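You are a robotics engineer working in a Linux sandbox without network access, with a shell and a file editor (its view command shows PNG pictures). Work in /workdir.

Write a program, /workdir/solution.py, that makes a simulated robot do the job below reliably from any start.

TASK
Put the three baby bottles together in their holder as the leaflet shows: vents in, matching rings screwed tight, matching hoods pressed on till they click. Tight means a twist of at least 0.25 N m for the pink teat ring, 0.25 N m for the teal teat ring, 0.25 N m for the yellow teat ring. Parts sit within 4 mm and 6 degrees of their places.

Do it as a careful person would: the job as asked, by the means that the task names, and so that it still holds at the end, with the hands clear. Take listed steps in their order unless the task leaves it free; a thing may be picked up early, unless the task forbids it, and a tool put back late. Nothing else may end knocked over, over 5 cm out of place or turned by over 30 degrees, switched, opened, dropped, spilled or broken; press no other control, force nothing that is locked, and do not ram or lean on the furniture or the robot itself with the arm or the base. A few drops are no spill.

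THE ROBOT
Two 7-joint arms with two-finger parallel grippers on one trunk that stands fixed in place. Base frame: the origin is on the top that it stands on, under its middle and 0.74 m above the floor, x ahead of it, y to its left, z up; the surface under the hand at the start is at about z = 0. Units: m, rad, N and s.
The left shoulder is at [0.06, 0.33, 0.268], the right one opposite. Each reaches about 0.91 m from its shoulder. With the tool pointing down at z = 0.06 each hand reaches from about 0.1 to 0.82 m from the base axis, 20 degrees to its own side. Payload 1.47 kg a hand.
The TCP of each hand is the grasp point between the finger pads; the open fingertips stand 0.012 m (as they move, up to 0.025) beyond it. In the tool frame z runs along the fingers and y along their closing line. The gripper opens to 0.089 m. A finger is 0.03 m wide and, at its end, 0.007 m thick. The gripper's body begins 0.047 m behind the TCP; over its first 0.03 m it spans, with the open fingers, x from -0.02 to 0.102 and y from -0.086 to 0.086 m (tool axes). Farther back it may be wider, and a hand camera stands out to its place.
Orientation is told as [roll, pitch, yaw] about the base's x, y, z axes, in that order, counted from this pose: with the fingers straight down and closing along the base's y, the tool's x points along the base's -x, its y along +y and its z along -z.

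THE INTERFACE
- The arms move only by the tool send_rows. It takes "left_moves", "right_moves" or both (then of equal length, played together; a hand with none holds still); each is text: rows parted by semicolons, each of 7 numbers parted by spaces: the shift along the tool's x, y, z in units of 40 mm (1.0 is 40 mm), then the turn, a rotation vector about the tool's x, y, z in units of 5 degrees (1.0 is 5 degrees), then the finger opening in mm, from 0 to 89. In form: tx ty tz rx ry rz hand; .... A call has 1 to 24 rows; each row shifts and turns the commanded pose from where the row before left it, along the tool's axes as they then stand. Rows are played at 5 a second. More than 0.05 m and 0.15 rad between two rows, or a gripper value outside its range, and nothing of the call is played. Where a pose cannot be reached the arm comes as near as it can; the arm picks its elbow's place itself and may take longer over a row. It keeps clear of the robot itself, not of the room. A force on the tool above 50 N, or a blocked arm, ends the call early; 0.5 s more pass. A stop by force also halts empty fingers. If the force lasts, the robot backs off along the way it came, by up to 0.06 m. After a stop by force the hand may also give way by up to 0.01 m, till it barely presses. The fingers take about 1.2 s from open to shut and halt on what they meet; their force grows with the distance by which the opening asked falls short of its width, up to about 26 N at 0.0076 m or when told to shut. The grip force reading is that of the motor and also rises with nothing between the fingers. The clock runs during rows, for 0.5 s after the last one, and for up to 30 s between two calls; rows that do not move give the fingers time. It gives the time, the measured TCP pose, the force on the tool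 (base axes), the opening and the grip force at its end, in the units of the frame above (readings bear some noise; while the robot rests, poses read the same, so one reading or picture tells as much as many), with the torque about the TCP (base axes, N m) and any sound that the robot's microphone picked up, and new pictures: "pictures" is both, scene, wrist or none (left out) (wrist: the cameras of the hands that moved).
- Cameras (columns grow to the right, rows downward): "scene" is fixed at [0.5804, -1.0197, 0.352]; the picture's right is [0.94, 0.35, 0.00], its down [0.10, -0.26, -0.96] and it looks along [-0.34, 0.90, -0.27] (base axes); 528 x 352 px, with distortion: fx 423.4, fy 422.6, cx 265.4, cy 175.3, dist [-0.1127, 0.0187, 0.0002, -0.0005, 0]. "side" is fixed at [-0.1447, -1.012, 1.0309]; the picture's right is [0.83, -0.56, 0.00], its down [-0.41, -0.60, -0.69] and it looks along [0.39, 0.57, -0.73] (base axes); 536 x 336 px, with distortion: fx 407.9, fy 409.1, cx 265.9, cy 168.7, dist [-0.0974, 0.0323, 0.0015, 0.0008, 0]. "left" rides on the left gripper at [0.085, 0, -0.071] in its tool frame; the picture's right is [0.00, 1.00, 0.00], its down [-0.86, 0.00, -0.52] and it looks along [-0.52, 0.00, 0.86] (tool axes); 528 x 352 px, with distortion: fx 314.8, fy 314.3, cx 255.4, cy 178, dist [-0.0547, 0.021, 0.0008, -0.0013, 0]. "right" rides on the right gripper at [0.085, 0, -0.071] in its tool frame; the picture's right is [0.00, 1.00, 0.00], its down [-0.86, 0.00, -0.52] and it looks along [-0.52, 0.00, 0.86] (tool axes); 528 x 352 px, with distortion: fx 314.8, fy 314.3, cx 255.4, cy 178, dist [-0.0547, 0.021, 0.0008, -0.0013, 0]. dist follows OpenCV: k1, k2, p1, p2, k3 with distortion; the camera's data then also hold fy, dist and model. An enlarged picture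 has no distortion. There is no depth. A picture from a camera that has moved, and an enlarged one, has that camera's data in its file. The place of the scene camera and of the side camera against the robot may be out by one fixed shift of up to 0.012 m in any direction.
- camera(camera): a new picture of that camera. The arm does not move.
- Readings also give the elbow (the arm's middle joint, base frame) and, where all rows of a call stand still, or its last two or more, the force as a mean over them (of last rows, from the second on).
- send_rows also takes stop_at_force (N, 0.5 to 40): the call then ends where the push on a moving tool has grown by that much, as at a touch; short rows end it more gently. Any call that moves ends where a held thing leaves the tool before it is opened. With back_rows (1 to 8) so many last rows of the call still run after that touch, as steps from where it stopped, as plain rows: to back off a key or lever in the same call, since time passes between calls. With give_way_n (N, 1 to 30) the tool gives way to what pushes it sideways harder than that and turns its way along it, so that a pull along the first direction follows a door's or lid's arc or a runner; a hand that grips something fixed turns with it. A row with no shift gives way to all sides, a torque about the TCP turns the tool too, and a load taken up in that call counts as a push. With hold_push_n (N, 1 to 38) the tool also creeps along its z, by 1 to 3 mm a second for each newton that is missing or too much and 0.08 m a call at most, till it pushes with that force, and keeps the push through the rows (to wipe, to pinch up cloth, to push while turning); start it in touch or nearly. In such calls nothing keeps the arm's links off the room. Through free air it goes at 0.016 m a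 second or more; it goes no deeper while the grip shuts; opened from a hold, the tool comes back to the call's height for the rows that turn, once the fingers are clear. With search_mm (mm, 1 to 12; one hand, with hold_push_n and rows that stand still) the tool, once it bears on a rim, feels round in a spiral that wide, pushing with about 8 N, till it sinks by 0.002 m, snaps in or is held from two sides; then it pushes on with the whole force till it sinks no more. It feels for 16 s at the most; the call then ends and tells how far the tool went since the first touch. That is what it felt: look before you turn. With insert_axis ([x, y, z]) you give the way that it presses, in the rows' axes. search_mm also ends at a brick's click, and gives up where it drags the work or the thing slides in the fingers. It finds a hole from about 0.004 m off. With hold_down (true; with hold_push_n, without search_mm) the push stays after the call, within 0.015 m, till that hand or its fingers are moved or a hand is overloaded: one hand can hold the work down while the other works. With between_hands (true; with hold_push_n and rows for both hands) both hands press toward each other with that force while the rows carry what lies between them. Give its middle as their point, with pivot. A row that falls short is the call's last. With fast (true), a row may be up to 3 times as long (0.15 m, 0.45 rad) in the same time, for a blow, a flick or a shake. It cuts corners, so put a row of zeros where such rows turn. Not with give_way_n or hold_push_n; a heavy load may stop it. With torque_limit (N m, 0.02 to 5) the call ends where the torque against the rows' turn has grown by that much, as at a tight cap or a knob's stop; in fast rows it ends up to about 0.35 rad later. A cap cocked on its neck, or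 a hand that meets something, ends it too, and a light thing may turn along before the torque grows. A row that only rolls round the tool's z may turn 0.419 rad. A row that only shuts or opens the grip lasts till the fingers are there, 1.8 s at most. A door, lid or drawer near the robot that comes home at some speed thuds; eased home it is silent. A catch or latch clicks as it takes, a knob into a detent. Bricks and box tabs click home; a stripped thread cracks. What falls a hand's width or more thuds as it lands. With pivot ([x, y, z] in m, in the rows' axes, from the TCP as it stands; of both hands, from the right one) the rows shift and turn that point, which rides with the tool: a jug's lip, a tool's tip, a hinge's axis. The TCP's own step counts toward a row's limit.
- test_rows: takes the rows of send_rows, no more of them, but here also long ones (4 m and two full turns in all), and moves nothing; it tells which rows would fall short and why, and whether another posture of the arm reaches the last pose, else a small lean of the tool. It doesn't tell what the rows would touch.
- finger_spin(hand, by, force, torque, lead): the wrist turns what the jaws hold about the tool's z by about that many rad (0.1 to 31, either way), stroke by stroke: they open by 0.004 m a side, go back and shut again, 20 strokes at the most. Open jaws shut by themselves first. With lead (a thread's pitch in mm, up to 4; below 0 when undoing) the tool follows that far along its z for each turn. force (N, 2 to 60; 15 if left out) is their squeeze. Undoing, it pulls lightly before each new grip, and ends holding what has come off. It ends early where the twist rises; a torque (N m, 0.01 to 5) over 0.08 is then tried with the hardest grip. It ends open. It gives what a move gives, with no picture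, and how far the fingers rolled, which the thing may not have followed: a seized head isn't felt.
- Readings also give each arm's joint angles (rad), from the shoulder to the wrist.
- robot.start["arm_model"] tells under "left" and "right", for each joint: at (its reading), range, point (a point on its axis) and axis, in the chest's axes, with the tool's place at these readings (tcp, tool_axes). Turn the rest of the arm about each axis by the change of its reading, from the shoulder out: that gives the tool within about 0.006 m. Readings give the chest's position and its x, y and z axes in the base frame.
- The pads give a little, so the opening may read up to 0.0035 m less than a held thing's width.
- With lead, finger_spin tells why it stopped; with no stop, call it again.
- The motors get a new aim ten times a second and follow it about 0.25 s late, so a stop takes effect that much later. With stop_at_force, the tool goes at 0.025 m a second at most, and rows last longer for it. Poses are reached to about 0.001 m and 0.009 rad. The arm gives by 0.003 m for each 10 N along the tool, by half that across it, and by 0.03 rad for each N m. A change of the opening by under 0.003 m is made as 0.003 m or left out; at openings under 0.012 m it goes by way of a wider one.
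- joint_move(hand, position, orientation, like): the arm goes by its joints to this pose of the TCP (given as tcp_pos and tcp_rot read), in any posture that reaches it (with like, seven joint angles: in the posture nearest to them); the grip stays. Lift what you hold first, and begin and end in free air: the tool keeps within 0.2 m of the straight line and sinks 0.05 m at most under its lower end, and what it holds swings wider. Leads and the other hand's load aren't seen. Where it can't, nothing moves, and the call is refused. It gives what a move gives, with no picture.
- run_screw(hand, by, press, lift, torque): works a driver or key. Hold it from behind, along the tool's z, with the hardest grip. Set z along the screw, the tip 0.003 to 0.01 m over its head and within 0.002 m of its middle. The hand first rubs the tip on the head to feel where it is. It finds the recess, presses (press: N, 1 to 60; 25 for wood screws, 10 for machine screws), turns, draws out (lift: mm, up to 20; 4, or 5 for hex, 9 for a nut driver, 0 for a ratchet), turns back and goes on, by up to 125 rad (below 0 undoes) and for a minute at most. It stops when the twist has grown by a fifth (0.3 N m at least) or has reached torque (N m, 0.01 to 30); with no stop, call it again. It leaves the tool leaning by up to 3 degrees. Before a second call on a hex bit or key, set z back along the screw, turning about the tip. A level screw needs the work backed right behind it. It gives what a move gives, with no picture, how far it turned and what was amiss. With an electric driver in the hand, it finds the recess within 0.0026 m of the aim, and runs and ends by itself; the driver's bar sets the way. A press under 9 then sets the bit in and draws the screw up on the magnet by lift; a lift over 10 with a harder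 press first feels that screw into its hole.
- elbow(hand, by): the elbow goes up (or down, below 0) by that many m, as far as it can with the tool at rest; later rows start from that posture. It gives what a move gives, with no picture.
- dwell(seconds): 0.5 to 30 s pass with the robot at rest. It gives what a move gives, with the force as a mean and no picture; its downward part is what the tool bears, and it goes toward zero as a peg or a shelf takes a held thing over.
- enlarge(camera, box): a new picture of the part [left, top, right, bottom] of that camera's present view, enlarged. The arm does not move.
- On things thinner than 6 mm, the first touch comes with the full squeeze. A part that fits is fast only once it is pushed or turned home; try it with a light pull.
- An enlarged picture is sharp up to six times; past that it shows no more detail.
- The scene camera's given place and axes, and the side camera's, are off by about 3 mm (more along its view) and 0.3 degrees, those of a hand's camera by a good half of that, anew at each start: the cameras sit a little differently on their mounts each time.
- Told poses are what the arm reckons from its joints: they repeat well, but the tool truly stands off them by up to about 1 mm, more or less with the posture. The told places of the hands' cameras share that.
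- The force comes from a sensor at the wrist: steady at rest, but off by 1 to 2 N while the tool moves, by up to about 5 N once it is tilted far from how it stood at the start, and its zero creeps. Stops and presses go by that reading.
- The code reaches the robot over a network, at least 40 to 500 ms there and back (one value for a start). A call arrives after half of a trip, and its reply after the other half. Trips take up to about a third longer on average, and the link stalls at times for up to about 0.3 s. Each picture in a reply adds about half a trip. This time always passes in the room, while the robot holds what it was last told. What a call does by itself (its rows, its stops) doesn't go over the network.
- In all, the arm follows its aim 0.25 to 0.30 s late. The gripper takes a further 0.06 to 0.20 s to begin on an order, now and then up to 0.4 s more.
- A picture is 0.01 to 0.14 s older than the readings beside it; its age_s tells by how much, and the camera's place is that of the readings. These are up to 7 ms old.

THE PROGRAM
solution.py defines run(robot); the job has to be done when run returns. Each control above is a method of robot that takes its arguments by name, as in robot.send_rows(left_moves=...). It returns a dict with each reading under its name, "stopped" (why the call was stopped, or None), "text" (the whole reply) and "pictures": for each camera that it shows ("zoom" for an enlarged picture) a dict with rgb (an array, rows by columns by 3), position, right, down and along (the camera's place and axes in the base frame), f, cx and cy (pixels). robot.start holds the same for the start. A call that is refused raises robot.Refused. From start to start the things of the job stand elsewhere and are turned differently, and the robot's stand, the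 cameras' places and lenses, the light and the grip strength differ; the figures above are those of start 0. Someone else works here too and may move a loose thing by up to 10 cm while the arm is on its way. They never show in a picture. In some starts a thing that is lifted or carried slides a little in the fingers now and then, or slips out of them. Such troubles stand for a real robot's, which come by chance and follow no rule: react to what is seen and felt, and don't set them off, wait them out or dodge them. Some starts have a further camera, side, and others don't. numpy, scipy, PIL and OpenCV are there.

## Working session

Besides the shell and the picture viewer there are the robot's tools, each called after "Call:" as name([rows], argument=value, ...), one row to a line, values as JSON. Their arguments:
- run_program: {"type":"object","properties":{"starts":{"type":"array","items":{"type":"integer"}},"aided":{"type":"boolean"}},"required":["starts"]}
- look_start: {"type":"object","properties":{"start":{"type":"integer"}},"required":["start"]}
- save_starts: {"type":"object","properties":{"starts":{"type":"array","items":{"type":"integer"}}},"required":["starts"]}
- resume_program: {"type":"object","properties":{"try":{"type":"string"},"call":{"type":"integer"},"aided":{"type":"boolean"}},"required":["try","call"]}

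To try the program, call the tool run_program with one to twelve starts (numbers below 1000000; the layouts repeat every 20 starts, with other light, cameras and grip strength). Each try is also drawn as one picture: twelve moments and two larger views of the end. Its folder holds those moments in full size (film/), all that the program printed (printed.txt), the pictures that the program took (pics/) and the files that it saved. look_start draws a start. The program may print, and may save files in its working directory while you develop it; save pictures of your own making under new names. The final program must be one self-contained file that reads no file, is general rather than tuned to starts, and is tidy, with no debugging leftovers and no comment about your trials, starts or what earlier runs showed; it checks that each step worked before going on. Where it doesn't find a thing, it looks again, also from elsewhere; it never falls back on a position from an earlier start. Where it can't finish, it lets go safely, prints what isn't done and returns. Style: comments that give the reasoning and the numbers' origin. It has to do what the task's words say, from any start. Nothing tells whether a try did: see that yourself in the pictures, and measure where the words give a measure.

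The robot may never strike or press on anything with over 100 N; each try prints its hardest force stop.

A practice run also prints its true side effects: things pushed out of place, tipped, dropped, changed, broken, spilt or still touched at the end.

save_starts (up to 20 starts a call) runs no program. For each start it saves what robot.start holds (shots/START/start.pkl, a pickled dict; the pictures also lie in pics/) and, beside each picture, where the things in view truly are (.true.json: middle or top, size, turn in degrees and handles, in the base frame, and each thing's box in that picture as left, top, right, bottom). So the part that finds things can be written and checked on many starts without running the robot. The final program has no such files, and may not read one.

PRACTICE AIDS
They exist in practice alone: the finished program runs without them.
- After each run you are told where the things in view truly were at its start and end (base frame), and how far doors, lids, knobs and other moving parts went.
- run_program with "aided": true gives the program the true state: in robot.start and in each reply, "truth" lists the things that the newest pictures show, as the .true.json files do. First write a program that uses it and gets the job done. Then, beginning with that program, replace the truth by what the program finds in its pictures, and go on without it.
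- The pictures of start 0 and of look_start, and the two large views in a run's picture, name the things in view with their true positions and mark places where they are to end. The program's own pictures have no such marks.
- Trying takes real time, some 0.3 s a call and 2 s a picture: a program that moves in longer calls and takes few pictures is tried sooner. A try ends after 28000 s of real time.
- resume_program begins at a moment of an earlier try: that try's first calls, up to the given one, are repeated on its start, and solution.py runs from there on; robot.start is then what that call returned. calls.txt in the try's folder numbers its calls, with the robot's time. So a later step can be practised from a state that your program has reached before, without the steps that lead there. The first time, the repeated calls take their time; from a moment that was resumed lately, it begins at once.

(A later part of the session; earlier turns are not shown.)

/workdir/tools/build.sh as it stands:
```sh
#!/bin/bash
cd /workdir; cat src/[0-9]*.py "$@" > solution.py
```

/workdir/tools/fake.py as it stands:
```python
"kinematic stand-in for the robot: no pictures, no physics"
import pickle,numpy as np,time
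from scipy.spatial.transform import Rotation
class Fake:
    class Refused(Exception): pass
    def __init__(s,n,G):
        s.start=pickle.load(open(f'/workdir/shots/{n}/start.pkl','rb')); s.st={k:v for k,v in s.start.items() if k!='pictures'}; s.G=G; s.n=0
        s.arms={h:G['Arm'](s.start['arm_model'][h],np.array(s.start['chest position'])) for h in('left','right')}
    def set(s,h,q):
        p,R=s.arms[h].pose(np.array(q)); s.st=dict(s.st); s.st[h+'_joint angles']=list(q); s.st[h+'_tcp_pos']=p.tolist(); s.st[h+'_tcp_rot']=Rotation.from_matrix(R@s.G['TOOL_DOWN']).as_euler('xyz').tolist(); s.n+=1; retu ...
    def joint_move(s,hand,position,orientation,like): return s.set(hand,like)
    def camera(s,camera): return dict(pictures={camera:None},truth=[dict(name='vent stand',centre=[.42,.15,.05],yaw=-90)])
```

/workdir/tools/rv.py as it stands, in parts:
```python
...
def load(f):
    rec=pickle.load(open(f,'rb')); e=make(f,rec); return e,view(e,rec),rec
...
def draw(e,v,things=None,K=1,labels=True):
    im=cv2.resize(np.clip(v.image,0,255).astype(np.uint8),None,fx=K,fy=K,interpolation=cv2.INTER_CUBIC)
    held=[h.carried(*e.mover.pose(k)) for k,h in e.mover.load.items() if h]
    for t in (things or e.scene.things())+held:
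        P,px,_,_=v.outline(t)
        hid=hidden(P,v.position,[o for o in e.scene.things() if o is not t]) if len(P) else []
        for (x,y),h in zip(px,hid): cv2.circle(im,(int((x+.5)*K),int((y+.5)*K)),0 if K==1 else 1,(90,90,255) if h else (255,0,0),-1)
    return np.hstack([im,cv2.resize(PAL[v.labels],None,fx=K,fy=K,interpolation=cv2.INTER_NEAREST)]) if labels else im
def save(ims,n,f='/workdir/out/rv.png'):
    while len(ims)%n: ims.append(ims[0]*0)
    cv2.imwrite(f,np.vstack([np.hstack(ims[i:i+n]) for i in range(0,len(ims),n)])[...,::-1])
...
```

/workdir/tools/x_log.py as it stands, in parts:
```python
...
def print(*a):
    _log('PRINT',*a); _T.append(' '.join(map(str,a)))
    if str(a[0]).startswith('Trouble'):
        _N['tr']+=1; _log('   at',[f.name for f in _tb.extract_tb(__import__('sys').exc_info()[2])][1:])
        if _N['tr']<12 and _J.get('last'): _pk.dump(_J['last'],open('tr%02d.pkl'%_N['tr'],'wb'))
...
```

```bash
cd /workdir; for s in 0 1 2 4 5 9 10 12 13 15 19; do echo "== $s"; grep -A1 "PRINT" runs/024_start$s/log.txt | grep -v "^--" | sed 's/PRINT Trouble: //' | paste - - | awk -F'\t' '{sub(/.*   at /,"",$2); gsub(/[\047 ]/,"",$2); gsub(/step,|g,|_lk,/,"",$2); print substr($1,1,130), $2}'; done
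```

```text
== 0
 274.6    23 #186 the right arm was stopped: stopped (right hand): the held thing left the tool; the commanded pose is now the mea [deliver,put,reach,travel,<genexpr>,leg]
 274.6    23 #186 the blue vent has slipped out. [withdraw,check_loads]
 391.4    31 #254 the yellow bottle is not in its place. [deliver,put,look]
 822.9    52 #531 the teal teat ring has slipped out. [pick,withdraw,check_loads]
 878.4    56 #561 the teal teat ring is not where it was. [pick,approach,look]
 957.1    68 #598 the right arm was stopped: stopped (right hand): the held thing left the tool; the commanded pose is now the mea [deliver,put,reach,travel,<genexpr>,leg]
 957.1    68 #598 the teal teat ring has slipped out. [withdraw,check_loads]
== 1
 205.1    17 #130 something has been moved. [deliver,put,look,check_round]
 218.5    18 #139 the blue vent is a little off. [deliver,put,corrected]
 855.7    53 #583 the teal teat ring is not in its place. [screw,approach,look]
 927.6    59 #619 the teal teat ring is not in its place. [screw,approach,look]
1000.1    64 #655 the teal teat ring is not in its place. [screw,approach,look]
1076.6    69 #691 the teal teat ring is not in its place. [screw,approach,look]
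== 2
 766.3    33 #555 the left hand did not get there: stopped in row 1 (left hand): the force on the tool passed its limit at 53 N (t [screw,slide]
1027.6   122 #671 the yellow bottle is not where it was. [pick,approach,look]
== 4
 133.8    13 #62 the teal bottle has slipped out. [pick,withdraw,check_loads]
 558.6    48 #277 the blue vent is not in its place. [deliver,put,look]
 740.1    58 #365 a part for the pink bottle is missing. [step]
 899.2    63 #439 a part for the pink bottle is missing. [step]
1050.7    68 #510 a part for the pink bottle is missing. [step]
== 5
 164.6    14 #79 the yellow bottle is not where it was. [pick,approach,look]
 314.1    22 #155 the blue vent does not go down. [deliver,put]
 319.8    22 #159 the blue vent is a little off. [deliver,put,corrected]
 604.1    43 #301 the pink teat ring is not in its place. [screw,approach,look]
 842.8    54 #407 the left hand did not get there: out of reach. [screw,slide]
1030.8    65 #506 the teal teat ring is not in its place. [screw,approach,look]
== 9
 130.9    17 #89 there is no clear way. [deliver,put,reach]
 356.2    34 #247 the blue vent does not go down. [deliver,put]
 362.6    34 #251 the blue vent is a little off. [deliver,put,corrected]
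 411.7    36 #283 the yellow bottle is not in its place. [deliver,put,look]
 520.5    42 #346 the yellow bottle is not in its place. [deliver,put,look]
 632.4    49 #404 the yellow bottle is not in its place. [deliver,put,look]
== 10
 549.1    42 #309 the blue vent is a little off. [deliver,put,corrected]
== 12
 139.1    15 #94 there is no clear way. [deliver,put,reach]
 139.1    16 #118 there is no clear way. [deliver,put,reach]
 139.1    20 #142 there is no clear way. [deliver,put,reach]
 139.1    21 #166 there is no clear way. [deliver,put,reach]
 139.1    29 #190 there is no clear way. [deliver,put,reach]
 139.1    40 #214 there is no clear way. [deliver,put,reach]
 139.1    51 #238 there is no clear way. [deliver,put,reach]
== 13
 301.7    31 #189 the right hand did not get there: stopped in row 4 (right hand): the held thing left the tool; the commanded pos [deliver,put,slide]
 301.7    31 #189 the blue vent has slipped out. [withdraw,check_loads]
== 15
 610.5    52 #339 the left hand did not get there: out of reach. [push,approach,slide]
 681.8    59 #376 the left hand did not get there: out of reach. [push,approach,slide]
== 19
 736.0    43 #468 the teal teat ring is not in its place. [screw,approach,look]
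 810.4    48 #504 the teal teat ring is not in its place. [screw,approach,look]
 887.5    53 #540 the teal teat ring is not in its place. [screw,approach,look]
 965.4    58 #576 the teal teat ring is not in its place. [screw,approach,look]
```

```bash
cd /workdir; tools/build.sh; cat > /tmp/a.py <<'E'
import sys; sys.path.insert(0,'/workdir/tools')
from rv import *
ims=[]
for f in ['024_start1/tr03','024_start5/tr04','024_start19/tr01','024_start0/tr03','024_start9/tr04','024_start4/tr02']:
    e,v,rec=load('runs/'+f+'.pkl'); ims.append(draw(e,v,labels=False))
save(ims,3)
E
OMP_NUM_THREADS=1 python3 /tmp/a.py; for x in "1 855" "5 604" "19 736" "0 391" "9 411" "4 558"; do set -- $x; echo == $1; grep -v "    rows" runs/024_start$1/log.txt | grep -B4 -m1 "^ *$2.*PRINT" | cut -c1-170; done
```

```text
== 1
 843.2    51 #576    look 66 teal teat ring moved [-0.1  0.4  0. ] ev 0.50/0.63 edge 134/159 err [-0.6  0.4 -1.3] tilt 0/0
 843.2    51 #576 screw teal teat ring
 854.8    53 #581 approach right teal bottle lean -60 cost 1.8 at [ 0.316  -0.0907  0.071 ]
 855.7    53 #583    look 67 teal teat ring moved [0. 0. 0.] ev 0.80/0.90 edge 8/33 err [-0.6  0.4 -1.3] tilt 0/0
 855.7    53 #583 PRINT Trouble: the teal teat ring is not in its place.
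== 5
 567.6    39 #290     JM right off 2.32 None None [-1.3  -0.35 -0.04  2.05 -0.01  1.44  0.13] [ 0.71 -1.72 -0.27  2.57 -0.65  0.9  -0.13] [-0.88 -0.8  -0.26  2.19 -1.97 -
 588.1    43 #295     JM right off 0.45 None None [-0.88 -0.8  -0.26  2.19 -1.97 -1.41  1.4 ] [ 0.05 -0.65 -0.13  2.34 -0.98 -0.13  0.65] [ 0.26 -0.66 -0.29  2.25 -1.44 -
 602.2    43 #299 approach left pink bottle lean -60 cost 2.3 at [ 0.2496 -0.0615  0.071 ]
 604.1    43 #301    look 46 pink teat ring moved [0. 0. 0.] ev 0.93/0.97 edge 10/39 err [-0.1 -0.7 -1.3] tilt 0/0
 604.1    43 #301 PRINT Trouble: the pink teat ring is not in its place.
== 19
 713.3    40 #458    look 51 teal teat ring moved [-0.1  0.5  0. ] ev 0.63/0.75 edge 129/156 err [ 1.2  0.1 -1.3] tilt 0/0
 713.3    40 #458 screw teal teat ring
 734.4    42 #466 approach right teal bottle lean -60 cost 1.8 at [ 0.3308 -0.1316  0.071 ]
 736.0    43 #468    look 52 teal teat ring moved [0. 0. 0.] ev 0.88/0.95 edge 9/37 err [ 1.2  0.1 -1.3] tilt 0/0
 736.0    43 #468 PRINT Trouble: the teal teat ring is not in its place.
== 0
 385.7    30 #251    load blue vent moved [-0.9  0.1  2.9] 1.4 deg sup 0.92 err [-3.8 -1.7  2. ] tilt 2/2
 385.7    30 #251    look 43 yellow bottle moved [0. 0. 0.] ev 0.00/0.00 edge 0/0 err [ 0.2 -0.3  0. ] tilt 0/0
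 391.4    31 #254    load blue vent moved [-0.3  0.1  0.7] 0.6 deg sup 0.17 err [-4.1 -2.5  1.6] tilt 1/0
 391.4    31 #254    look 44 yellow bottle moved [0. 0. 0.] ev 0.25/0.87 edge 27/29 err [ 0.2 -0.3  0. ] tilt 0/0
 391.4    31 #254 PRINT Trouble: the yellow bottle is not in its place.
== 9
 405.6    36 #280    load blue vent moved [-0.5  0.   0.9] 0.3 deg sup 0.82 err [ 0.8 -0.2  1.2] tilt 1/1
 405.6    36 #280    look 40 yellow bottle moved [0. 0. 0.] ev 0.00/0.00 edge 0/0 err [-0.1  0.6  0. ] tilt 0/0
 411.7    36 #283    load blue vent moved [-0.5  0.2  2.2] 0.6 deg sup 0.17 err [-1.4 -1.3 -0.3] tilt 1/2
 411.7    36 #283    look 41 yellow bottle moved [0. 0. 0.] ev 0.20/0.57 edge 19/46 err [-0.1  0.6  0. ] tilt 0/0
 411.7    36 #283 PRINT Trouble: the yellow bottle is not in its place.
== 4
 545.2    48 #270    look 37 pink teat ring moved [-0.8  0.2 -0.1] ev 0.89/0.98 edge 170/188 err [ 0.3  0.3 -0.9] tilt 0/0
 554.8    48 #274 put right pink teat ring lean 0 cost 0.1 at [ 0.3274 -0.0716  0.1431] pink
 558.6    48 #277    load pink teat ring moved [-0.1  0.2 -0.3] 0.9 deg sup 0.76 err [ 0.7 -0.1  0. ] tilt 1/0
 558.6    48 #277    look 38 blue vent moved [0. 0. 0.] ev -0.20/-0.73 edge 0/41 err [17.4  3.4 -6.5] tilt 0/12
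 558.6    48 #277 PRINT Trouble: the blue vent is not in its place.
```

View /workdir/out/rv.png

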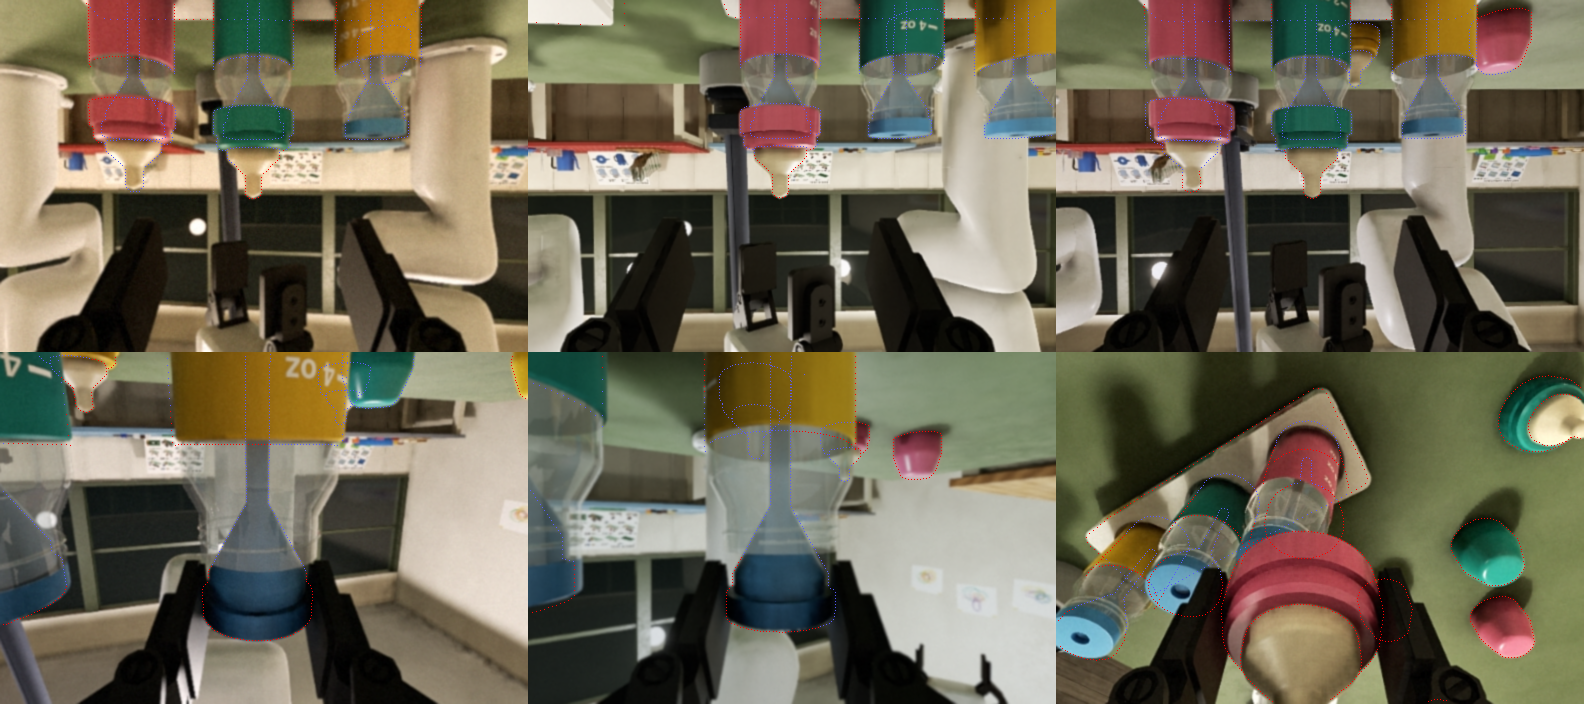

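```bash
cd /workdir; grep -v "    rows" runs/024_start4/log.txt | awk '$1<560' | cut -c1-165 | grep -v "approach\|   err \|   at " | awk 'NR>1' | head -90
```

```text
  73.4    10 #27   surveyed 12 unseen [] {'pink': 0, 'teal': 0, 'yellow': 0} ['pink', 'teal', 'yellow']
  73.4    11 #27 pick right pink bottle lean 0 cost 0.1 at [0.1287 0.1276 0.0852] 
  79.4    11 #31    look 1 pink bottle moved [-0.6 -0.5  0. ] ev 0.54/0.95 edge 81/94 err [0.1 0.1 0.1] tilt 0/0
  81.3    11 #33    look 2 pink bottle moved [0.3 0.  0. ] ev 0.57/0.96 edge 98/110 err [0.4 0.1 0.1] tilt 0/0
  90.9    12 #37 put right pink bottle lean 0 cost 0.0 at [ 0.3252 -0.0728  0.0931] pink
  95.8    12 #40    load pink bottle moved [0.9 0.2 0.7] 0.2 deg sup 0.84 err [ 0.6 -0.1  0.4] tilt 0/0
  95.8    12 #40    look 3 holder moved [-0.3 -0.9  0. ] ev 0.87/0.97 edge 110/125 err [ 0.4 -0.5] dyaw 0.6
  98.2    12 #42    load pink bottle moved [-0.3 -0.   0.6] 0.1 deg sup 0.82 err [ 0.9  0.2 -0.2] tilt 0/0
  98.2    12 #42    look 4 holder moved [ 0.1 -1.1  0. ] ev 0.51/0.93 edge 70/86 err [ 0.5 -1.6] dyaw 1.7
 106.9    12 #48    look 5 pink bottle moved [-0.2 -0.   0. ] ev 0.42/0.87 edge 44/57 err [ 0.3 -0.   0. ] tilt 0/0
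 106.9    12 #48 pick left teal bottle lean 0 cost 0.1 at [0.3132 0.1743 0.0851] 
 121.0    12 #55    look 6 teal bottle moved [-0.4 -0.3  0. ] ev 0.37/0.67 edge 69/93 err [-0.1 -0.1  0. ] tilt 0/0
 122.9    13 #57    look 7 teal bottle moved [-0.3 -0.6  0.1] ev 0.41/0.70 edge 87/110 err [-0.4 -0.7  0.1] tilt 0/0
 133.8    13 #62 PRINT Trouble: the teal bottle has slipped out.
 133.8    13 #62 survey
 281.2    31 #127     JM right off 0.85 None None [-0.09 -0.35  0.6   2.23  0.19  1.25  2.76] [ 0.63 -1.39  0.44  2.17  0.48  1.72  1.62] [ 1.48 -1.03  0.36  2.2  -0
 288.9    36 #129   surveyed 27 unseen [] {'pink': 1, 'teal': 0, 'yellow': 0} ['pink', 'teal', 'yellow']
 288.9    36 #129 pick left yellow bottle lean 0 cost 0.1 at [0.2718 0.0883 0.085 ] 
 309.4    37 #136    look 8 yellow bottle moved [ 0.  -0.6  0.1] ev 0.61/0.97 edge 88/92 err [ 0.8 -0.2 -0. ] tilt 0/0
 311.3    37 #138    look 9 yellow bottle moved [-0.2 -0.3  0.1] ev 0.63/0.97 edge 105/108 err [ 0.5 -0.5  0.1] tilt 0/0
 320.9    37 #142 put left yellow bottle lean 0 cost 0.1 at [ 0.1581 -0.0327  0.0931] yellow
 324.0    37 #145    load yellow bottle moved [ 0.2  0.3 -1. ] 0.2 deg sup 0.84 err [-0.1 -0.1  0.8] tilt 0/0
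 324.0    37 #145    look 10 holder moved [-1.3  0.7  0. ] ev 0.42/0.94 edge 62/62 err [-0.6  0.9] dyaw 1.3
 326.6    37 #147    load yellow bottle moved [ 0.  -0.  -0.1] 0.1 deg sup 0.86 err [-0.4 -0.9  0.7] tilt 0/0
 326.6    37 #147    look 11 holder moved [-1. -0.  0.] ev 0.20/0.89 edge 52/53 err [-1.6  0.9] dyaw 1.4
 335.3    37 #153    look 12 yellow bottle moved [0.6 0.8 0. ] ev 0.54/0.93 edge 42/54 err [0.  0.4 0. ] tilt 0/0
 335.3    38 #153 pick left teal bottle lean 60 cost 0.5 at [0.2258 0.1318 0.0337] 
 338.3    38 #155     JM left off 3.29 None None [ 1.25 -0.27  0.06  2.44  0.02  0.96  0.28] [ 1.35 -1.29  0.17  2.78 -0.65  0.51 -0.87] [ 1.2  -0.9   0.48  2.32  2.
 353.4    39 #162    look 13 teal bottle moved [-1.4 -1.7  1.8] ev 0.73/0.97 edge 92/100 err [-0.2 -1.3  1.3] tilt 90/90
 355.5    39 #164    look 14 teal bottle moved [0.1 0.1 0.2] ev 0.52/0.93 edge 93/106 err [-0.1 -1.2  1.5] tilt 90/90
 365.0    39 #168 put left teal bottle lean 60 cost 1.8 at [ 0.2407 -0.0461  0.0896] teal
 365.0    39 #169   REFUSED joint_move it found no way there; nothing moved left [ 1.23 -0.7   0.07  2.84 -0.52  1.14 -1.17] [ 0.44 -0.53 -0.16  2.75 -1.37 -0.79  0.
 369.9    39 #172   REFUSED joint_move it found no way there; nothing moved left [ 0.78 -0.67  0.09  2.77 -1.16 -0.08 -0.52] [ 0.49  0.04 -0.01  2.52 -1.67 -1.    0.
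 369.9    39 #173   REFUSED joint_move it found no way there; nothing moved left [ 0.78 -0.67  0.09  2.77 -1.16 -0.08 -0.52] [ 0.49  0.04 -0.01  2.52 -1.67 -1.    0.
 375.5    39 #177    load teal bottle moved [0. 0. 0.] 0.0 deg sup 0.00 err [-0.7  1.9 -0. ] tilt 0/0
 375.5    39 #177    look 15 holder moved [0. 0. 0.] ev 0.02/0.47 edge 0/0 err [-1.6  0.9] dyaw 1.4
 378.1    39 #179    load teal bottle moved [-0.  0.  0.] 0.0 deg sup 0.00 err [-0.6  1.4  0.2] tilt 0/0
 378.1    39 #179    look 16 holder moved [0. 0. 0.] ev 0.00/0.01 edge 2/4 err [-1.6  0.9] dyaw 1.4
 386.9    39 #185    look 17 teal bottle moved [ 0.1 -0.6  0. ] ev 0.21/0.36 edge 30/51 err [-0.5  1.3  0. ] tilt 0/0
 386.9    40 #185 pick right blue vent lean -60 cost 0.5 at [0.3601 0.3116 0.0361] 
 405.0    40 #193    look 18 blue vent moved [-0.1 -0.9 -1.3] ev 0.89/0.98 edge 115/115 err [ 0.5  0.7 -0.3] tilt 79/79
 407.2    41 #195    look 19 blue vent moved [0.2 0.3 0.2] ev 0.81/0.98 edge 147/148 err [ 0.8  1.  -0.1] tilt 78/79
 416.6    41 #199 put right blue vent lean -60 cost 1.2 at [ 0.3366 -0.0655  0.1537] pink
 422.7    41 #203    load blue vent moved [-1.   0.   1.4] 0.4 deg sup 0.89 err [-0.8 -1.   0.8] tilt 1/1
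 422.7    41 #203    look 20 pink bottle moved [0. 0. 0.] ev 0.00/0.00 edge 0/0 err [ 0.9  0.7 -0. ] tilt 0/0
 424.6    41 #205    load blue vent moved [-0.8 -0.1  1.7] 0.3 deg sup 0.90 err [-2.4 -1.1  0.5] tilt 1/1
 424.6    41 #205    look 21 pink bottle moved [0. 0. 0.] ev 0.00/0.00 edge 0/0 err [ 0.9  0.7 -0. ] tilt 0/0
 431.5    41 #208    load blue vent moved [-1.3 -0.   1.7] 1.2 deg sup 0.19 err [-3.1 -2.7  1. ] tilt 1/0
 431.5    41 #208    look 22 pink bottle moved [1.  0.7 0. ] ev 0.31/0.92 edge 55/59 err [ 1.9  1.4 -0. ] tilt 0/0
 436.4    41 #212    look 23 blue vent moved [1.5 0.7 0. ] ev 0.04/0.08 edge 38/38 err [ 3.4  1.4 -0.5] tilt 0/0
 436.4    42 #212 pick left blue vent lean -50 cost 0.5 at [ 0.4763 -0.0516  0.035 ] 
 452.2    42 #219    look 24 blue vent moved [-0.6  0.8 -0.2] ev 0.93/0.97 edge 106/106 err [0.1 0.9 0.4] tilt 78/79
 454.4    42 #221    look 25 blue vent moved [-0.1 -0.2  0.6] ev 0.87/0.97 edge 145/145 err [-0.   0.7  1. ] tilt 79/79
 463.8    42 #225 put left blue vent lean -50 cost 0.8 at [ 0.2477 -0.0603  0.1553] teal
 469.2    42 #228    load blue vent moved [-0.4  0.1  0.8] 0.6 deg sup 0.92 err [ 0.2 -0.1  0.6] tilt 1/0
 469.2    42 #228    look 26 teal bottle moved [0. 0. 0.] ev 0.00/0.00 edge 0/0 err [-0.5  1.3  0. ] tilt 0/0
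 471.1    43 #230    load blue vent moved [-1.   0.1  1.3] 0.7 deg sup 0.94 err [-0.7  0.8  0.9] tilt 1/1
 471.1    43 #230    look 27 teal bottle moved [0. 0. 0.] ev 0.00/0.00 edge 0/0 err [-0.5  1.3  0. ] tilt 0/0
 478.0    43 #233    load blue vent moved [-1.5  0.1  1.6] 0.6 deg sup 0.26 err [-2.1  1.6  0.4] tilt 1/0
 478.0    43 #233    look 28 teal bottle moved [ 2.5 -2.3  0. ] ev 0.34/0.85 edge 77/81 err [ 1.9 -1.   0. ] tilt 0/0
 483.2    43 #237    look 29 blue vent moved [ 3.1 -2.8  0. ] ev 0.26/0.55 edge 41/42 err [ 2.5 -1.5 -0.5] tilt 0/0
 483.2    47 #237 pick left blue vent lean -60 cost 1.2 at [0.5232 0.1652 0.0359] 
 496.2    47 #242    look 30 blue vent moved [-0.4 -0.1 -0.9] ev 0.73/0.92 edge 85/105 err [ 1.3  1.6 -0.7] tilt 81/83
 498.4    47 #244    look 31 blue vent moved [ 0.4 -0.4  2.1] ev 0.63/0.89 edge 99/122 err [1.6 1.3 1.4] tilt 81/83
 510.7    47 #250 put left blue vent lean -60 cost 1.2 at [ 0.1628 -0.0433  0.1537] yellow
 516.8    47 #253    load blue vent moved [-0.6 -0.1  1.1] 0.7 deg sup 0.89 err [-0.4  1.5  0.9] tilt 1/5
 516.8    47 #253    look 32 yellow bottle moved [0. 0. 0.] ev 0.00/0.00 edge 0/0 err [0.  0.4 0. ] tilt 0/0
 518.7    47 #255    load blue vent moved [-0.8  0.3  1.3] 1.0 deg sup 0.88 err [-0.4  2.3  1.2] tilt 1/4
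 518.7    47 #255    look 33 yellow bottle moved [0. 0. 0.] ev 0.00/0.00 edge 0/0 err [0.  0.4 0. ] tilt 0/0
 525.6    47 #258    load blue vent moved [ 0.8 -0.2  1.1] 0.0 deg sup 0.16 err [-0.2  2.8  2. ] tilt 0/3
 525.6    47 #258    look 34 yellow bottle moved [ 1.5 -2.   0. ] ev 0.32/0.93 edge 68/74 err [ 1.5 -1.6  0. ] tilt 0/0
 530.7    48 #262    look 35 blue vent moved [ 1.8 -3.4  0. ] ev 0.15/0.46 edge 39/39 err [ 1.9 -3.  -0.5] tilt 0/0
 530.7    48 #262 pick right pink teat ring lean 0 cost 0.1 at [ 0.3623 -0.5007  0.0246] 
 543.2    48 #268    look 36 pink teat ring moved [-0.2 -0.3 -0. ] ev 0.87/0.97 edge 127/143 err [ 1.   0.1 -0.8] tilt 0/0
 545.2    48 #270    look 37 pink teat ring moved [-0.8  0.2 -0.1] ev 0.89/0.98 edge 170/188 err [ 0.3  0.3 -0.9] tilt 0/0
 554.8    48 #274 put right pink teat ring lean 0 cost 0.1 at [ 0.3274 -0.0716  0.1431] pink
 558.6    48 #277    load pink teat ring moved [-0.1  0.2 -0.3] 0.9 deg sup 0.76 err [ 0.7 -0.1  0. ] tilt 1/0
 558.6    48 #277    look 38 blue vent moved [0. 0. 0.] ev -0.20/-0.73 edge 0/41 err [17.4  3.4 -6.5] tilt 0/12
 558.6    48 #277 PRINT Trouble: the blue vent is not in its place.
```

```bash
cd /workdir; awk '$1>=424 && $1<=484' runs/024_start4/log.txt | grep "rows\|JM" | cut -c1-150; ls runs/024_start4/film; cat > /tmp/a.py <<'E'
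import sys; sys.path.insert(0,'/workdir/tools')
from rv import *
import glob
for i in range(22,39):
    rec=pickle.load(open('runs/024_start4/v%03d.pkl'%i,'rb'))
    print(i,[(t['centre'],t['tilt']) for t in rec['reply']['truth'] if t['name']=='pink bottle'],[(t['centre'],t['yaw']) for t in rec['reply']['truth'] if t['name']=='bottle holder'])
E
OMP_NUM_THREADS=1 python3 /tmp/a.py
```

```text
 424.6    41 #206     rows r 1  [0.3402, -0.0633, 0.2596] F [-1.0, 1.1, -1.1] Tz 0.21 op 0.0403  
 426.3    41 #207     rows r 5 {'stop_at_force': 3} [0.34, -0.0631, 0.1537] F [-1.0, 1.1, -0.8] Tz 0.22 op 0.0403  
 431.5    41 #209     rows r 1  [0.3399, -0.0632, 0.1533] F [-1.1, 1.0, -0.7] Tz 0.2 op 0.0619  
 433.7    41 #210     rows r 3  [0.3884, -0.0324, 0.1852] F [-1.2, 0.9, -1.1] Tz 0.19 op 0.0619  
 435.1    41 #211     rows r 2  [0.4015, -0.024, 0.2112] F [-1.0, 1.2, -0.8] Tz 0.21 op 0.0619  
 442.3    42 #215     rows l 1  [0.1419, 0.6953, 0.3473] F [-0.1, -0.2, 0.2] Tz -0.02 op 0.0624  
 450.3    42 #218     rows l 1  [0.5169, -0.021, 0.1648] F [1.5, -0.5, 0.5] Tz -0.13 op 0.0624  
 452.2    42 #220     rows l 3  [0.5005, -0.0314, 0.0926] F [1.6, -0.5, 0.9] Tz -0.12 op 0.0624  
 454.4    42 #222     rows l 1  [0.4989, -0.034, 0.0889] F [1.3, -0.6, 0.6] Tz -0.12 op 0.0624  
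 456.1    42 #223     rows l 3 {'stop_at_force': 5} [0.4754, -0.0516, 0.0355] F [1.6, -0.3, 0.6] Tz -0.12 op 0.0624  
 459.4    42 #224     rows l 1  [0.4757, -0.0514, 0.036] F [1.6, -0.3, 1.0] Tz -0.12 op 0.0408  
 461.7    42 #225     rows l 6  [0.4745, -0.051, 0.1793] F [1.7, -0.7, 0.4] Tz -0.15 op 0.0408  
 468.1    42 #227     rows l 1  [0.2475, -0.0598, 0.2992] F [0.6, -4.3, 4.2] Tz -0.36 op 0.0408  
 469.2    42 #229     rows l 2  [0.2481, -0.0609, 0.2617] F [0.9, -4.7, 4.2] Tz -0.36 op 0.0408  
 471.1    43 #231     rows l 1  [0.2498, -0.0616, 0.2615] F [0.5, -4.3, 4.4] Tz -0.36 op 0.0408  
 472.9    43 #232     rows l 5 {'stop_at_force': 3} [0.2495, -0.0614, 0.1549] F [0.4, -4.3, 4.4] Tz -0.38 op 0.0408  
 478.0    43 #234     rows l 1  [0.2496, -0.0614, 0.1551] F [0.4, -4.3, 4.4] Tz -0.37 op 0.0624  
 480.4    43 #235     rows l 3  [0.2863, -0.0948, 0.1962] F [0.7, -4.4, 4.3] Tz -0.37 op 0.0624  
 481.9    43 #236     rows l 2  [0.2955, -0.1037, 0.2239] F [0.6, -4.4, 3.9] Tz -0.37 op 0.0624  
 483.2    47 #238     rows l 1  [0.2953, -0.1034, 0.2239] F [0.4, -4.4, 4.2] Tz -0.38 op 0.0624  
00_0s.png
01_40s.png
02_89s.png
03_128s.png
04_197s.png
05_285s.png
06_353s.png
07_489s.png
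08_672s.png
09_830s.png
10_972s.png
11_1102s.png
22 [([0.325, -0.073, 0.067], 0)] [([0.241, -0.053, 0.016], 166.0)]
23 [([0.325, -0.073, 0.067], 0)] [([0.241, -0.053, 0.016], 166.0)]
24 [([0.325, -0.073, 0.067], 0)] [([0.241, -0.053, 0.016], 166.0)]
25 [([0.325, -0.073, 0.067], 0)] [([0.241, -0.053, 0.016], 166.0)]
26 [([0.325, -0.073, 0.067], 0)] [([0.241, -0.053, 0.016], 166.0)]
27 [([0.325, -0.073, 0.067], 0)] [([0.241, -0.053, 0.016], 166.0)]
28 [([0.325, -0.073, 0.067], 0)] [([0.241, -0.053, 0.016], 166.0)]
29 [([0.325, -0.073, 0.067], 0)] [([0.241, -0.053, 0.016], 166.0)]
30 [([0.325, -0.073, 0.067], 0)] [([0.241, -0.053, 0.016], 166.0)]
31 [([0.325, -0.073, 0.067], 0)] [([0.241, -0.053, 0.016], 166.0)]
32 [([0.314, -0.074, 0.074], 12)] [([0.241, -0.053, 0.016], 166.0)]
33 [([0.314, -0.074, 0.074], 12)] [([0.241, -0.053, 0.016], 166.0)]
34 [([0.314, -0.074, 0.074], 12)] [([0.241, -0.053, 0.016], 166.0)]
35 [([0.314, -0.074, 0.074], 12)] [([0.241, -0.053, 0.016], 166.0)]
36 [([0.314, -0.074, 0.074], 12)] [([0.241, -0.053, 0.016], 166.0)]
37 [([0.314, -0.074, 0.074], 12)] [([0.241, -0.053, 0.016], 166.0)]
38 [([0.314, -0.074, 0.074], 12)] [([0.241, -0.053, 0.016], 166.0)]
```

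```bash
cd /workdir; for s in 0 1 2 3 4 5 9 10 12 13 15 19; do grep -H "JM\|REFUSED" runs/024_start$s/log.txt | sed 's/runs.024_start//; s/.log.txt//; s/joint_move it found no way there; nothing moved//; s/None None//' | tr -s ' ' | awk '{k=$0; sub(/^[^#]*#[0-9]+/,"",k); if(!(k in seen)){seen[k]=1; print}}' | head -7 | cut -c1-230; done
```

```text
0: 164.7 17 #109 REFUSED left [ 0.83 0.2 -0.07 2.02 -0.56 0.26 1.26] [ 0.49 0.04 -0.02 2.54 -1.31 -1.04 0.57] other [-1.29 -0.35 -0.04 2.05 -0.02 1.44 -1.7 ]
0: 200.6 18 #136 REFUSED left [ 0.79 -0.21 -0. 1.27 0.58 1.87 -0.82] [0.7 0.64 0.02 1.2 0.88 1.88 1.04] other [-1.29 -0.35 -0.05 2.05 -0.02 1.44 -1.7 ]
0: 272.7 23 #186 JM right off 1.50 stopped (right hand): the held thing left the tool; the commanded pose is now the measured one thud [ 0.98 0.24 -0.02 1.87 0.12 1.11 -2.25] [ 0.26 -0.42 0.09 1.18 -0.04 2.11 -0.27] [ 0.85 0.06 -0
0: 473.6 38 #301 REFUSED left [ 0.67 -0.24 -0.02 2.42 0.08 1.06 -2.52] [0.75 0.72 0. 1.23 1.18 1.67 1.14] other [-1.28 -0.35 -0.06 2.05 -0.02 1.44 -2.4 ]
0: 577.3 47 #359 JM right off 0.82 [-0.14 -0.81 0.14 1.75 -0.29 1.72 -0.28] [ 1.01 -1.27 0.32 1.44 -0.57 2.02 -0.58] [ 1.83 -0.75 0.87 1.32 -1.29 2.68 -0.07] other [ 0.73 0.03 0.3 1.98 -0.01 1.13 1.34]
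0: 783.0 50 #508 REFUSED left [-0.38 0.31 1.54 1.97 -0.34 1.18 1.56] [-1.23 -0.34 0.78 2.17 -0.23 1.4 1.81] other [ 1.32 0.37 0.13 1.99 -0.66 1.68 -0.45]
0: 783.0 50 #509 REFUSED left [-0.38 0.31 1.54 1.97 -0.34 1.18 1.56] [-0.54 0.17 1.38 1.89 -0.27 1.26 1.51] other [ 1.32 0.37 0.13 1.99 -0.66 1.68 -0.45]
1: 189.8 17 #119 REFUSED left [-0.19 -0.31 0.81 2.38 2.66 -0.7 -0.2 ] [ 0.33 0.07 0.42 1.8 1.35 0.73 -0.13] other [-1.3 -0.35 -0.04 2.05 -0.01 1.44 -0.01]
1: 210.7 18 #133 REFUSED left [ 0.34 -0.24 0.08 2.39 -0.7 0.65 -0.07] [-0.34 -0.18 -0.16 2.53 -1.5 -1.38 -0.21] other [-1.3 -0.35 -0.04 2.05 -0.01 1.44 -0.01]
1: 225.0 19 #143 REFUSED left [-0.28 -0.04 0.77 1.62 -0.14 -1.03 -0.64] [-0.34 0.16 0.79 1.99 -0.09 0.61 -2.06] other [-1.3 -0.35 -0.04 2.05 -0.01 1.44 -0.01]
1: 225.0 20 #144 REFUSED left [-0.28 -0.04 0.77 1.62 -0.14 -1.03 -0.64] [-0.02 -0.49 0.89 1.88 -0.2 -0.05 -2.82] other [-1.3 -0.35 -0.04 2.05 -0.01 1.44 -0.01]
2: 191.7 18 #121 REFUSED left [ 2.2 -0.73 -0.59 2.8 2.59 -1.29 -1.46] [ 1.41 -0.15 -0.3 2.24 1.94 0.07 -0.2 ] other [-1.28 -0.35 -0.06 2.05 -0.02 1.44 -2.41]
2: 193.8 18 #124 REFUSED left [ 1.79 -0.44 -0.44 2.52 2.28 -0.61 -0.84] [ 1.41 -0.15 -0.3 2.24 1.94 0.07 -0.2 ] other [-1.28 -0.35 -0.06 2.05 -0.02 1.44 -2.41]
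2: 228.2 19 #151 REFUSED left [ 0.79 -0.28 -0.2 2.54 2.42 -0.61 -1.85] [ 0.76 0.09 -0.12 1.99 1.69 0.25 -0.18] other [-1.28 -0.35 -0.06 2.05 -0.02 1.44 -2.41]
2: 228.2 19 #152 REFUSED left [ 0.79 -0.28 -0.2 2.54 2.42 -0.61 -1.85] [ 0.78 -0.1 -0.16 2.27 2.06 -0.18 -1.01] other [-1.28 -0.35 -0.06 2.05 -0.02 1.44 -2.41]
2: 228.2 19 #155 REFUSED left [ 0.79 -0.28 -0.2 2.54 2.42 -0.61 -1.85] [ 0.73 0.2 -0.11 1.82 1.66 0.4 -0.22] other [-1.28 -0.35 -0.06 2.05 -0.02 1.44 -2.41]
2: 228.2 19 #156 REFUSED left [ 0.79 -0.28 -0.2 2.54 2.42 -0.61 -1.85] [ 0.76 -0.04 -0.15 2.18 2.04 -0.1 -1.03] other [-1.28 -0.35 -0.06 2.05 -0.02 1.44 -2.41]
2: 228.2 19 #159 REFUSED left [ 0.79 -0.28 -0.2 2.54 2.42 -0.61 -1.85] [ 0.82 0.03 -0.14 2.11 1.72 0.1 -0.12] other [-1.28 -0.35 -0.06 2.05 -0.02 1.44 -2.41]
3: 205.4 14 #131 REFUSED left [-0.5 -0.82 0.06 2.87 -2.44 -0.61 1.5 ] [ 0.07 -0.13 0.04 2.09 -0.8 0.65 1.21] other [-1.31 -0.35 -0.03 2.05 -0.01 1.44 0.6 ]
3: 205.4 14 #132 REFUSED left [-0.5 -0.82 0.06 2.87 -2.44 -0.61 1.5 ] [-0.21 -0.47 0.05 2.48 -1.62 0.02 1.36] other [-1.31 -0.35 -0.03 2.05 -0.01 1.44 0.6 ]
4: 281.2 31 #127 JM right off 0.85 [-0.09 -0.35 0.6 2.23 0.19 1.25 2.76] [ 0.63 -1.39 0.44 2.17 0.48 1.72 1.62] [ 1.48 -1.03 0.36 2.2 -0.07 1.55 2.28] other [-1.31 -0.35 -0.03 2.05 -0.01 1.44 0.16]
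4: 338.3 38 #155 JM left off 3.29 [ 1.25 -0.27 0.06 2.44 0.02 0.96 0.28] [ 1.35 -1.29 0.17 2.78 -0.65 0.51 -0.87] [ 1.2 -0.9 0.48 2.32 2.57 -0.62 2.42] other [-1.3 -0.35 -0.04 2.05 -0.02 1.44 0.14]
4: 365.0 39 #169 REFUSED left [ 1.23 -0.7 0.07 2.84 -0.52 1.14 -1.17] [ 0.44 -0.53 -0.16 2.75 -1.37 -0.79 0.44] other [-1.3 -0.35 -0.04 2.05 -0.02 1.44 0.14]
4: 369.9 39 #172 REFUSED left [ 0.78 -0.67 0.09 2.77 -1.16 -0.08 -0.52] [ 0.49 0.04 -0.01 2.52 -1.67 -1. 0.68] other [-1.3 -0.35 -0.04 2.05 -0.02 1.44 0.14]
4: 694.3 57 #343 JM left off 0.76 [ 0.01 0.33 0.61 1.61 -0.22 1.24 0.67] [-0.22 -1.82 0.59 2.53 0.13 1.66 0.3 ] [ 0.54 -1.28 0.58 2.51 -0.33 1.76 1.04] other [-1.3 -0.35 -0.04 2.05 -0.01 1.44 -1.17]
4: 883.4 62 #432 JM right off 1.86 [-0.15 0.11 0.63 1.85 -0.12 1.19 1.3 ] [ 0.44 -1.71 0.57 2.56 0.44 0.62 1.33] [ 1.34 -0.65 0.68 2.14 1.94 -1.24 -0.42] other [-1.3 -0.35 -0.04 2.05 -0.01 1.44 0.15]
4: 888.0 62 #433 JM right off 0.78 [ 1.34 -0.65 0.68 2.14 1.94 -1.24 -0.42] [ 1.34 -1.2 0.42 2.54 1.66 -0.28 -0.06] [ 2.13 -0.97 0.17 2.52 1.4 -0.94 -0.12] other [-1.3 -0.35 -0.04 2.05 -0.01 1.44 0.15]
5: 268.6 21 #129 JM right off 1.99 [ 0.6 -0.67 0.1 2.72 -0.1 1.29 2.52] [ 1.09 -1.28 -0. 3.01 -0.47 -0.1 1.27] [ 1.82 -0.99 0.09 2.78 1.52 -0.73 -0.52] other [-1.28 -0.35 -0.06 2.05 -0.02 1.44 -2.41]
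5: 292.2 22 #140 REFUSED right [ 1.51 -0. -0.49 2.31 -2.3 -0.3 2.03] [ 1.26 0.05 -0.24 2.02 -1.17 0.85 0.99] other [-1.28 -0.35 -0.06 2.05 -0.02 1.44 -2.41]
5: 292.2 22 #141 REFUSED right [ 1.51 -0. -0.49 2.31 -2.3 -0.3 2.03] [ 1.39 0.02 -0.37 2.16 -1.74 0.28 1.51] other [-1.28 -0.35 -0.06 2.05 -0.02 1.44 -2.41]
5: 567.6 39 #290 JM right off 2.32 [-1.3 -0.35 -0.04 2.05 -0.01 1.44 0.13] [ 0.71 -1.72 -0.27 2.57 -0.65 0.9 -0.13] [-0.88 -0.8 -0.26 2.19 -1.97 -1.41 1.4 ] other [ 1.09 -0.13 0.05 2.16 0. 1.11 1.42]
5: 588.1 43 #295 JM right off 0.45 [-0.88 -0.8 -0.26 2.19 -1.97 -1.41 1.4 ] [ 0.05 -0.65 -0.13 2.34 -0.98 -0.13 0.65] [ 0.26 -0.66 -0.29 2.25 -1.44 -0.01 1.02] other [-1.32 -0.35 -0.02 2.05 -0.01 1.44 1.43]
5: 690.0 53 #335 JM right off 2.09 [ 2.04 -1.17 -0.34 0.94 -1.23 2.01 -0.88] [ 2.31 -1.82 -0.06 2.74 -1.05 1.26 -0.23] [ 0.92 -1.21 -0.17 2.37 -2.57 -0.83 1.46] other [ 1.06 -0.13 0.07 2.15 0.01 1.12 1.41]
5: 855.2 56 #414 JM right off 3.21 [ 1.49 -0.68 0.27 2.16 -0.4 1.49 -0.12] [ 1.83 -1.82 -0.04 2.73 -0.73 2. -1.55] [-0.28 -1.07 0. 2.52 -2.73 -1.22 -0.17] other [ 2.01 -0.19 -0.82 2.15 -0.16 1.14 1.55]
9: 128.7 16 #65 REFUSED left [ 1.58 -0.93 -0.49 2.62 2.75 -1.4 0.08] [ 1.3 -0.37 -0.25 2.19 1.37 -0.1 0.05] other [-1.28 -0.35 -0.05 2.05 -0.02 1.44 -2.14]
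9: 130.9 16 #67 REFUSED left [ 1.41 -0.64 -0.35 2.4 2.08 -0.74 0.05] [ 1.3 -0.37 -0.25 2.19 1.37 -0.1 0.05] other [-1.28 -0.35 -0.05 2.05 -0.02 1.44 -2.14]
9: 130.9 16 #68 REFUSED left [ 1.41 -0.64 -0.35 2.4 2.08 -0.74 0.05] [ 1.31 -0.43 -0.26 2.24 1.56 -0.25 0.04] other [-1.28 -0.35 -0.05 2.05 -0.02 1.44 -2.14]
9: 130.9 16 #70 REFUSED left [ 1.41 -0.64 -0.35 2.4 2.08 -0.74 0.05] [ 1.22 -0.23 -0.17 2.08 1.04 0.23 -0.09] other [-1.28 -0.35 -0.05 2.05 -0.02 1.44 -2.14]
9: 130.9 16 #71 REFUSED left [ 1.41 -0.64 -0.35 2.4 2.08 -0.74 0.05] [ 1.31 -0.43 -0.26 2.24 1.56 -0.25 -0.02] other [-1.28 -0.35 -0.05 2.05 -0.02 1.44 -2.14]
9: 130.9 16 #74 REFUSED left [ 1.41 -0.64 -0.35 2.4 2.08 -0.74 0.05] [ 1.22 -0.23 -0.17 2.08 1.04 0.23 0.17] other [-1.28 -0.35 -0.05 2.05 -0.02 1.44 -2.14]
9: 130.9 16 #75 REFUSED left [ 1.41 -0.64 -0.35 2.4 2.08 -0.74 0.05] [ 1.31 -0.43 -0.26 2.24 1.56 -0.25 0.11] other [-1.28 -0.35 -0.05 2.05 -0.02 1.44 -2.14]
10: 223.9 19 #139 REFUSED right [ 0.52 0.1 -0. 2.08 0.34 1.02 0.19] [ 0.78 -1.55 -0.01 2.83 -1.62 1.76 -0.91] other [-1.3 -0.35 -0.04 2.05 -0.01 1.44 -0.05]
10: 629.5 53 #358 JM right off 2.50 [-0.2 -0.75 0.04 2.12 -0.14 1.29 -0.01] [ 0.9 -1.15 0.11 2.18 -0.26 1.14 -0.1 ] [-0.16 -0.79 0.2 1.61 -2.52 -1.36 2.29] other [ 0.86 -0.06 0.12 2.08 0.01 1.12 1.47]
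10: 829.7 61 #479 JM right off 2.54 [ 1.36 -0.52 0.19 2.21 -0.47 1.34 -0.78] [ 1.2 -1.21 0.3 2.43 -0.31 1.08 -0.42] [ 2.07 -0.54 0.09 2. 2.2 -1.47 -2.87] other [ 0.64 -0.07 0.35 2.09 0.02 1.11 1.43]
12: 106.8 14 #52 JM left off 2.90 [ 0.97 0.11 0.06 2.02 -0.01 1.01 0.13] [ 0.8 -1.04 -0.19 2.12 0.82 0.78 0.02] [ 0.4 -0.49 -0.35 1.57 -1.9 -1.28 2.92] other [-1.28 -0.35 -0.06 2.05 -0.02 1.44 -2.41]
12: 139.1 15 #71 REFUSED left [ 1.2 -0.74 -0.26 1.86 1.53 -0.68 0.14] [ 1.21 -0.45 -0.14 2.01 0.75 0.22 0.07] other [-1.28 -0.35 -0.06 2.05 -0.02 1.44 -2.41]
12: 139.1 15 #72 REFUSED left [ 1.2 -0.74 -0.26 1.86 1.53 -0.68 0.14] [ 1.19 -0.59 -0.19 1.93 1.15 -0.22 0.1 ] other [-1.28 -0.35 -0.06 2.05 -0.02 1.44 -2.41]
12: 139.1 15 #75 REFUSED left [ 1.2 -0.74 -0.26 1.86 1.53 -0.68 0.14] [ 1.18 -0.45 -0.13 2. 0.77 0.23 0.19] other [-1.28 -0.35 -0.06 2.05 -0.02 1.44 -2.41]
12: 139.1 15 #76 REFUSED left [ 1.2 -0.74 -0.26 1.86 1.53 -0.68 0.14] [ 1.19 -0.59 -0.19 1.93 1.15 -0.22 0.17] other [-1.28 -0.35 -0.06 2.05 -0.02 1.44 -2.41]
12: 139.1 15 #79 REFUSED left [ 1.2 -0.74 -0.26 1.86 1.53 -0.68 0.14] [ 1.18 -0.45 -0.13 2. 0.77 0.23 0.32] other [-1.28 -0.35 -0.06 2.05 -0.02 1.44 -2.41]
12: 139.1 15 #80 REFUSED left [ 1.2 -0.74 -0.26 1.86 1.53 -0.68 0.14] [ 1.19 -0.59 -0.19 1.93 1.15 -0.22 0.23] other [-1.28 -0.35 -0.06 2.05 -0.02 1.44 -2.41]
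13: 113.4 17 #59 REFUSED left [ 1.27 -0.45 -0.2 2.5 1.37 -0.08 -0.04] [ 1.68 -0.84 -0.52 2.78 2.73 -1.16 -0.05] other [-1.29 -0.35 -0.04 2.05 -0.02 1.44 -1.6 ]
13: 115.3 17 #61 REFUSED left [ 1.44 -0.64 -0.34 2.63 2.08 -0.61 -0.07] [ 1.68 -0.84 -0.52 2.78 2.73 -1.16 -0.05] other [-1.29 -0.35 -0.04 2.05 -0.02 1.44 -1.6 ]
13: 117.0 17 #64 REFUSED left [ 1.53 -0.73 -0.42 2.7 2.42 -0.87 -0.09] [ 1.68 -0.84 -0.52 2.78 2.73 -1.16 -0.05] other [-1.29 -0.35 -0.04 2.05 -0.02 1.44 -1.6 ]
13: 132.1 17 #75 REFUSED left [ 1.67 -0.87 -0.44 2.61 2.8 -1.36 -1.65] [ 1.37 -0.37 -0.22 2.22 1.4 -0.09 -0.8 ] other [-1.29 -0.35 -0.04 2.05 -0.02 1.44 -1.6 ]
13: 134.3 17 #77 REFUSED left [ 1.52 -0.61 -0.33 2.41 2.12 -0.72 -1.24] [ 1.37 -0.37 -0.22 2.22 1.4 -0.09 -0.8 ] other [-1.29 -0.35 -0.04 2.05 -0.02 1.44 -1.61]
13: 134.3 17 #78 REFUSED left [ 1.52 -0.61 -0.33 2.41 2.12 -0.72 -1.24] [ 1.4 -0.43 -0.25 2.26 1.59 -0.24 -0.92] other [-1.29 -0.35 -0.04 2.05 -0.02 1.44 -1.61]
13: 134.3 17 #80 REFUSED left [ 1.52 -0.61 -0.33 2.41 2.12 -0.72 -1.24] [ 1.29 -0.24 -0.16 2.12 1.06 0.23 -0.72] other [-1.29 -0.35 -0.04 2.05 -0.02 1.44 -1.61]
15: 111.9 14 #60 REFUSED left [ 1.92 -0.85 -0.45 2.6 2.8 -1.35 0.02] [ 1.39 -0.78 -0.27 2.32 1.45 -0.13 0.19] other [-1.28 -0.35 -0.06 2.05 -0.02 1.44 -2.41]
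15: 114.0 14 #62 REFUSED left [ 1.76 -0.71 -0.32 2.53 2.07 -0.68 0.14] [ 1.63 -0.58 -0.21 2.46 1.32 -0.03 0.26] other [-1.28 -0.35 -0.06 2.05 -0.02 1.44 -2.41]
15: 115.5 14 #64 REFUSED left [ 1.58 -0.68 -0.26 2.65 1.64 -0.24 0.16] [ 1.41 -0.65 -0.21 2.78 1.2 0.18 0.19] other [-1.28 -0.35 -0.06 2.05 -0.02 1.44 -2.41]
15:1020.8 80 #568 JM left off 2.91 [ 0.32 -0.49 0.32 2.06 -0.14 1.25 1.82] [-0.21 -0.93 0.08 2.07 -0.35 1.37 1.79] [ 0.28 -0.4 -0.08 1.52 2.51 -1.54 -1.09] other [ 0.31 -0.06 -0.16 2.41 0.52 1.74 0.43]
19: 180.3 14 #108 REFUSED left [ 0.51 0.1 0.02 1.83 -1.89 -0.34 0.61] [ 0.64 -0.01 -0.02 1.48 -1.11 0.49 0.43] other [-1.28 -0.35 -0.05 2.05 -0.02 1.44 -2.11]
19: 183.2 14 #111 REFUSED left [ 1.22 0.28 -0.09 1.03 -1.65 -0.21 0.83] [ 1.17 0.38 -0.11 1.01 -1.2 0.39 0.68] other [-1.28 -0.35 -0.06 2.05 -0.02 1.44 -2.11]
19: 183.2 14 #112 REFUSED left [ 1.22 0.28 -0.09 1.03 -1.65 -0.21 0.83] [ 1.14 0.37 -0.06 1.02 -1.21 0.4 0.67] other [-1.28 -0.35 -0.06 2.05 -0.02 1.44 -2.11]
```

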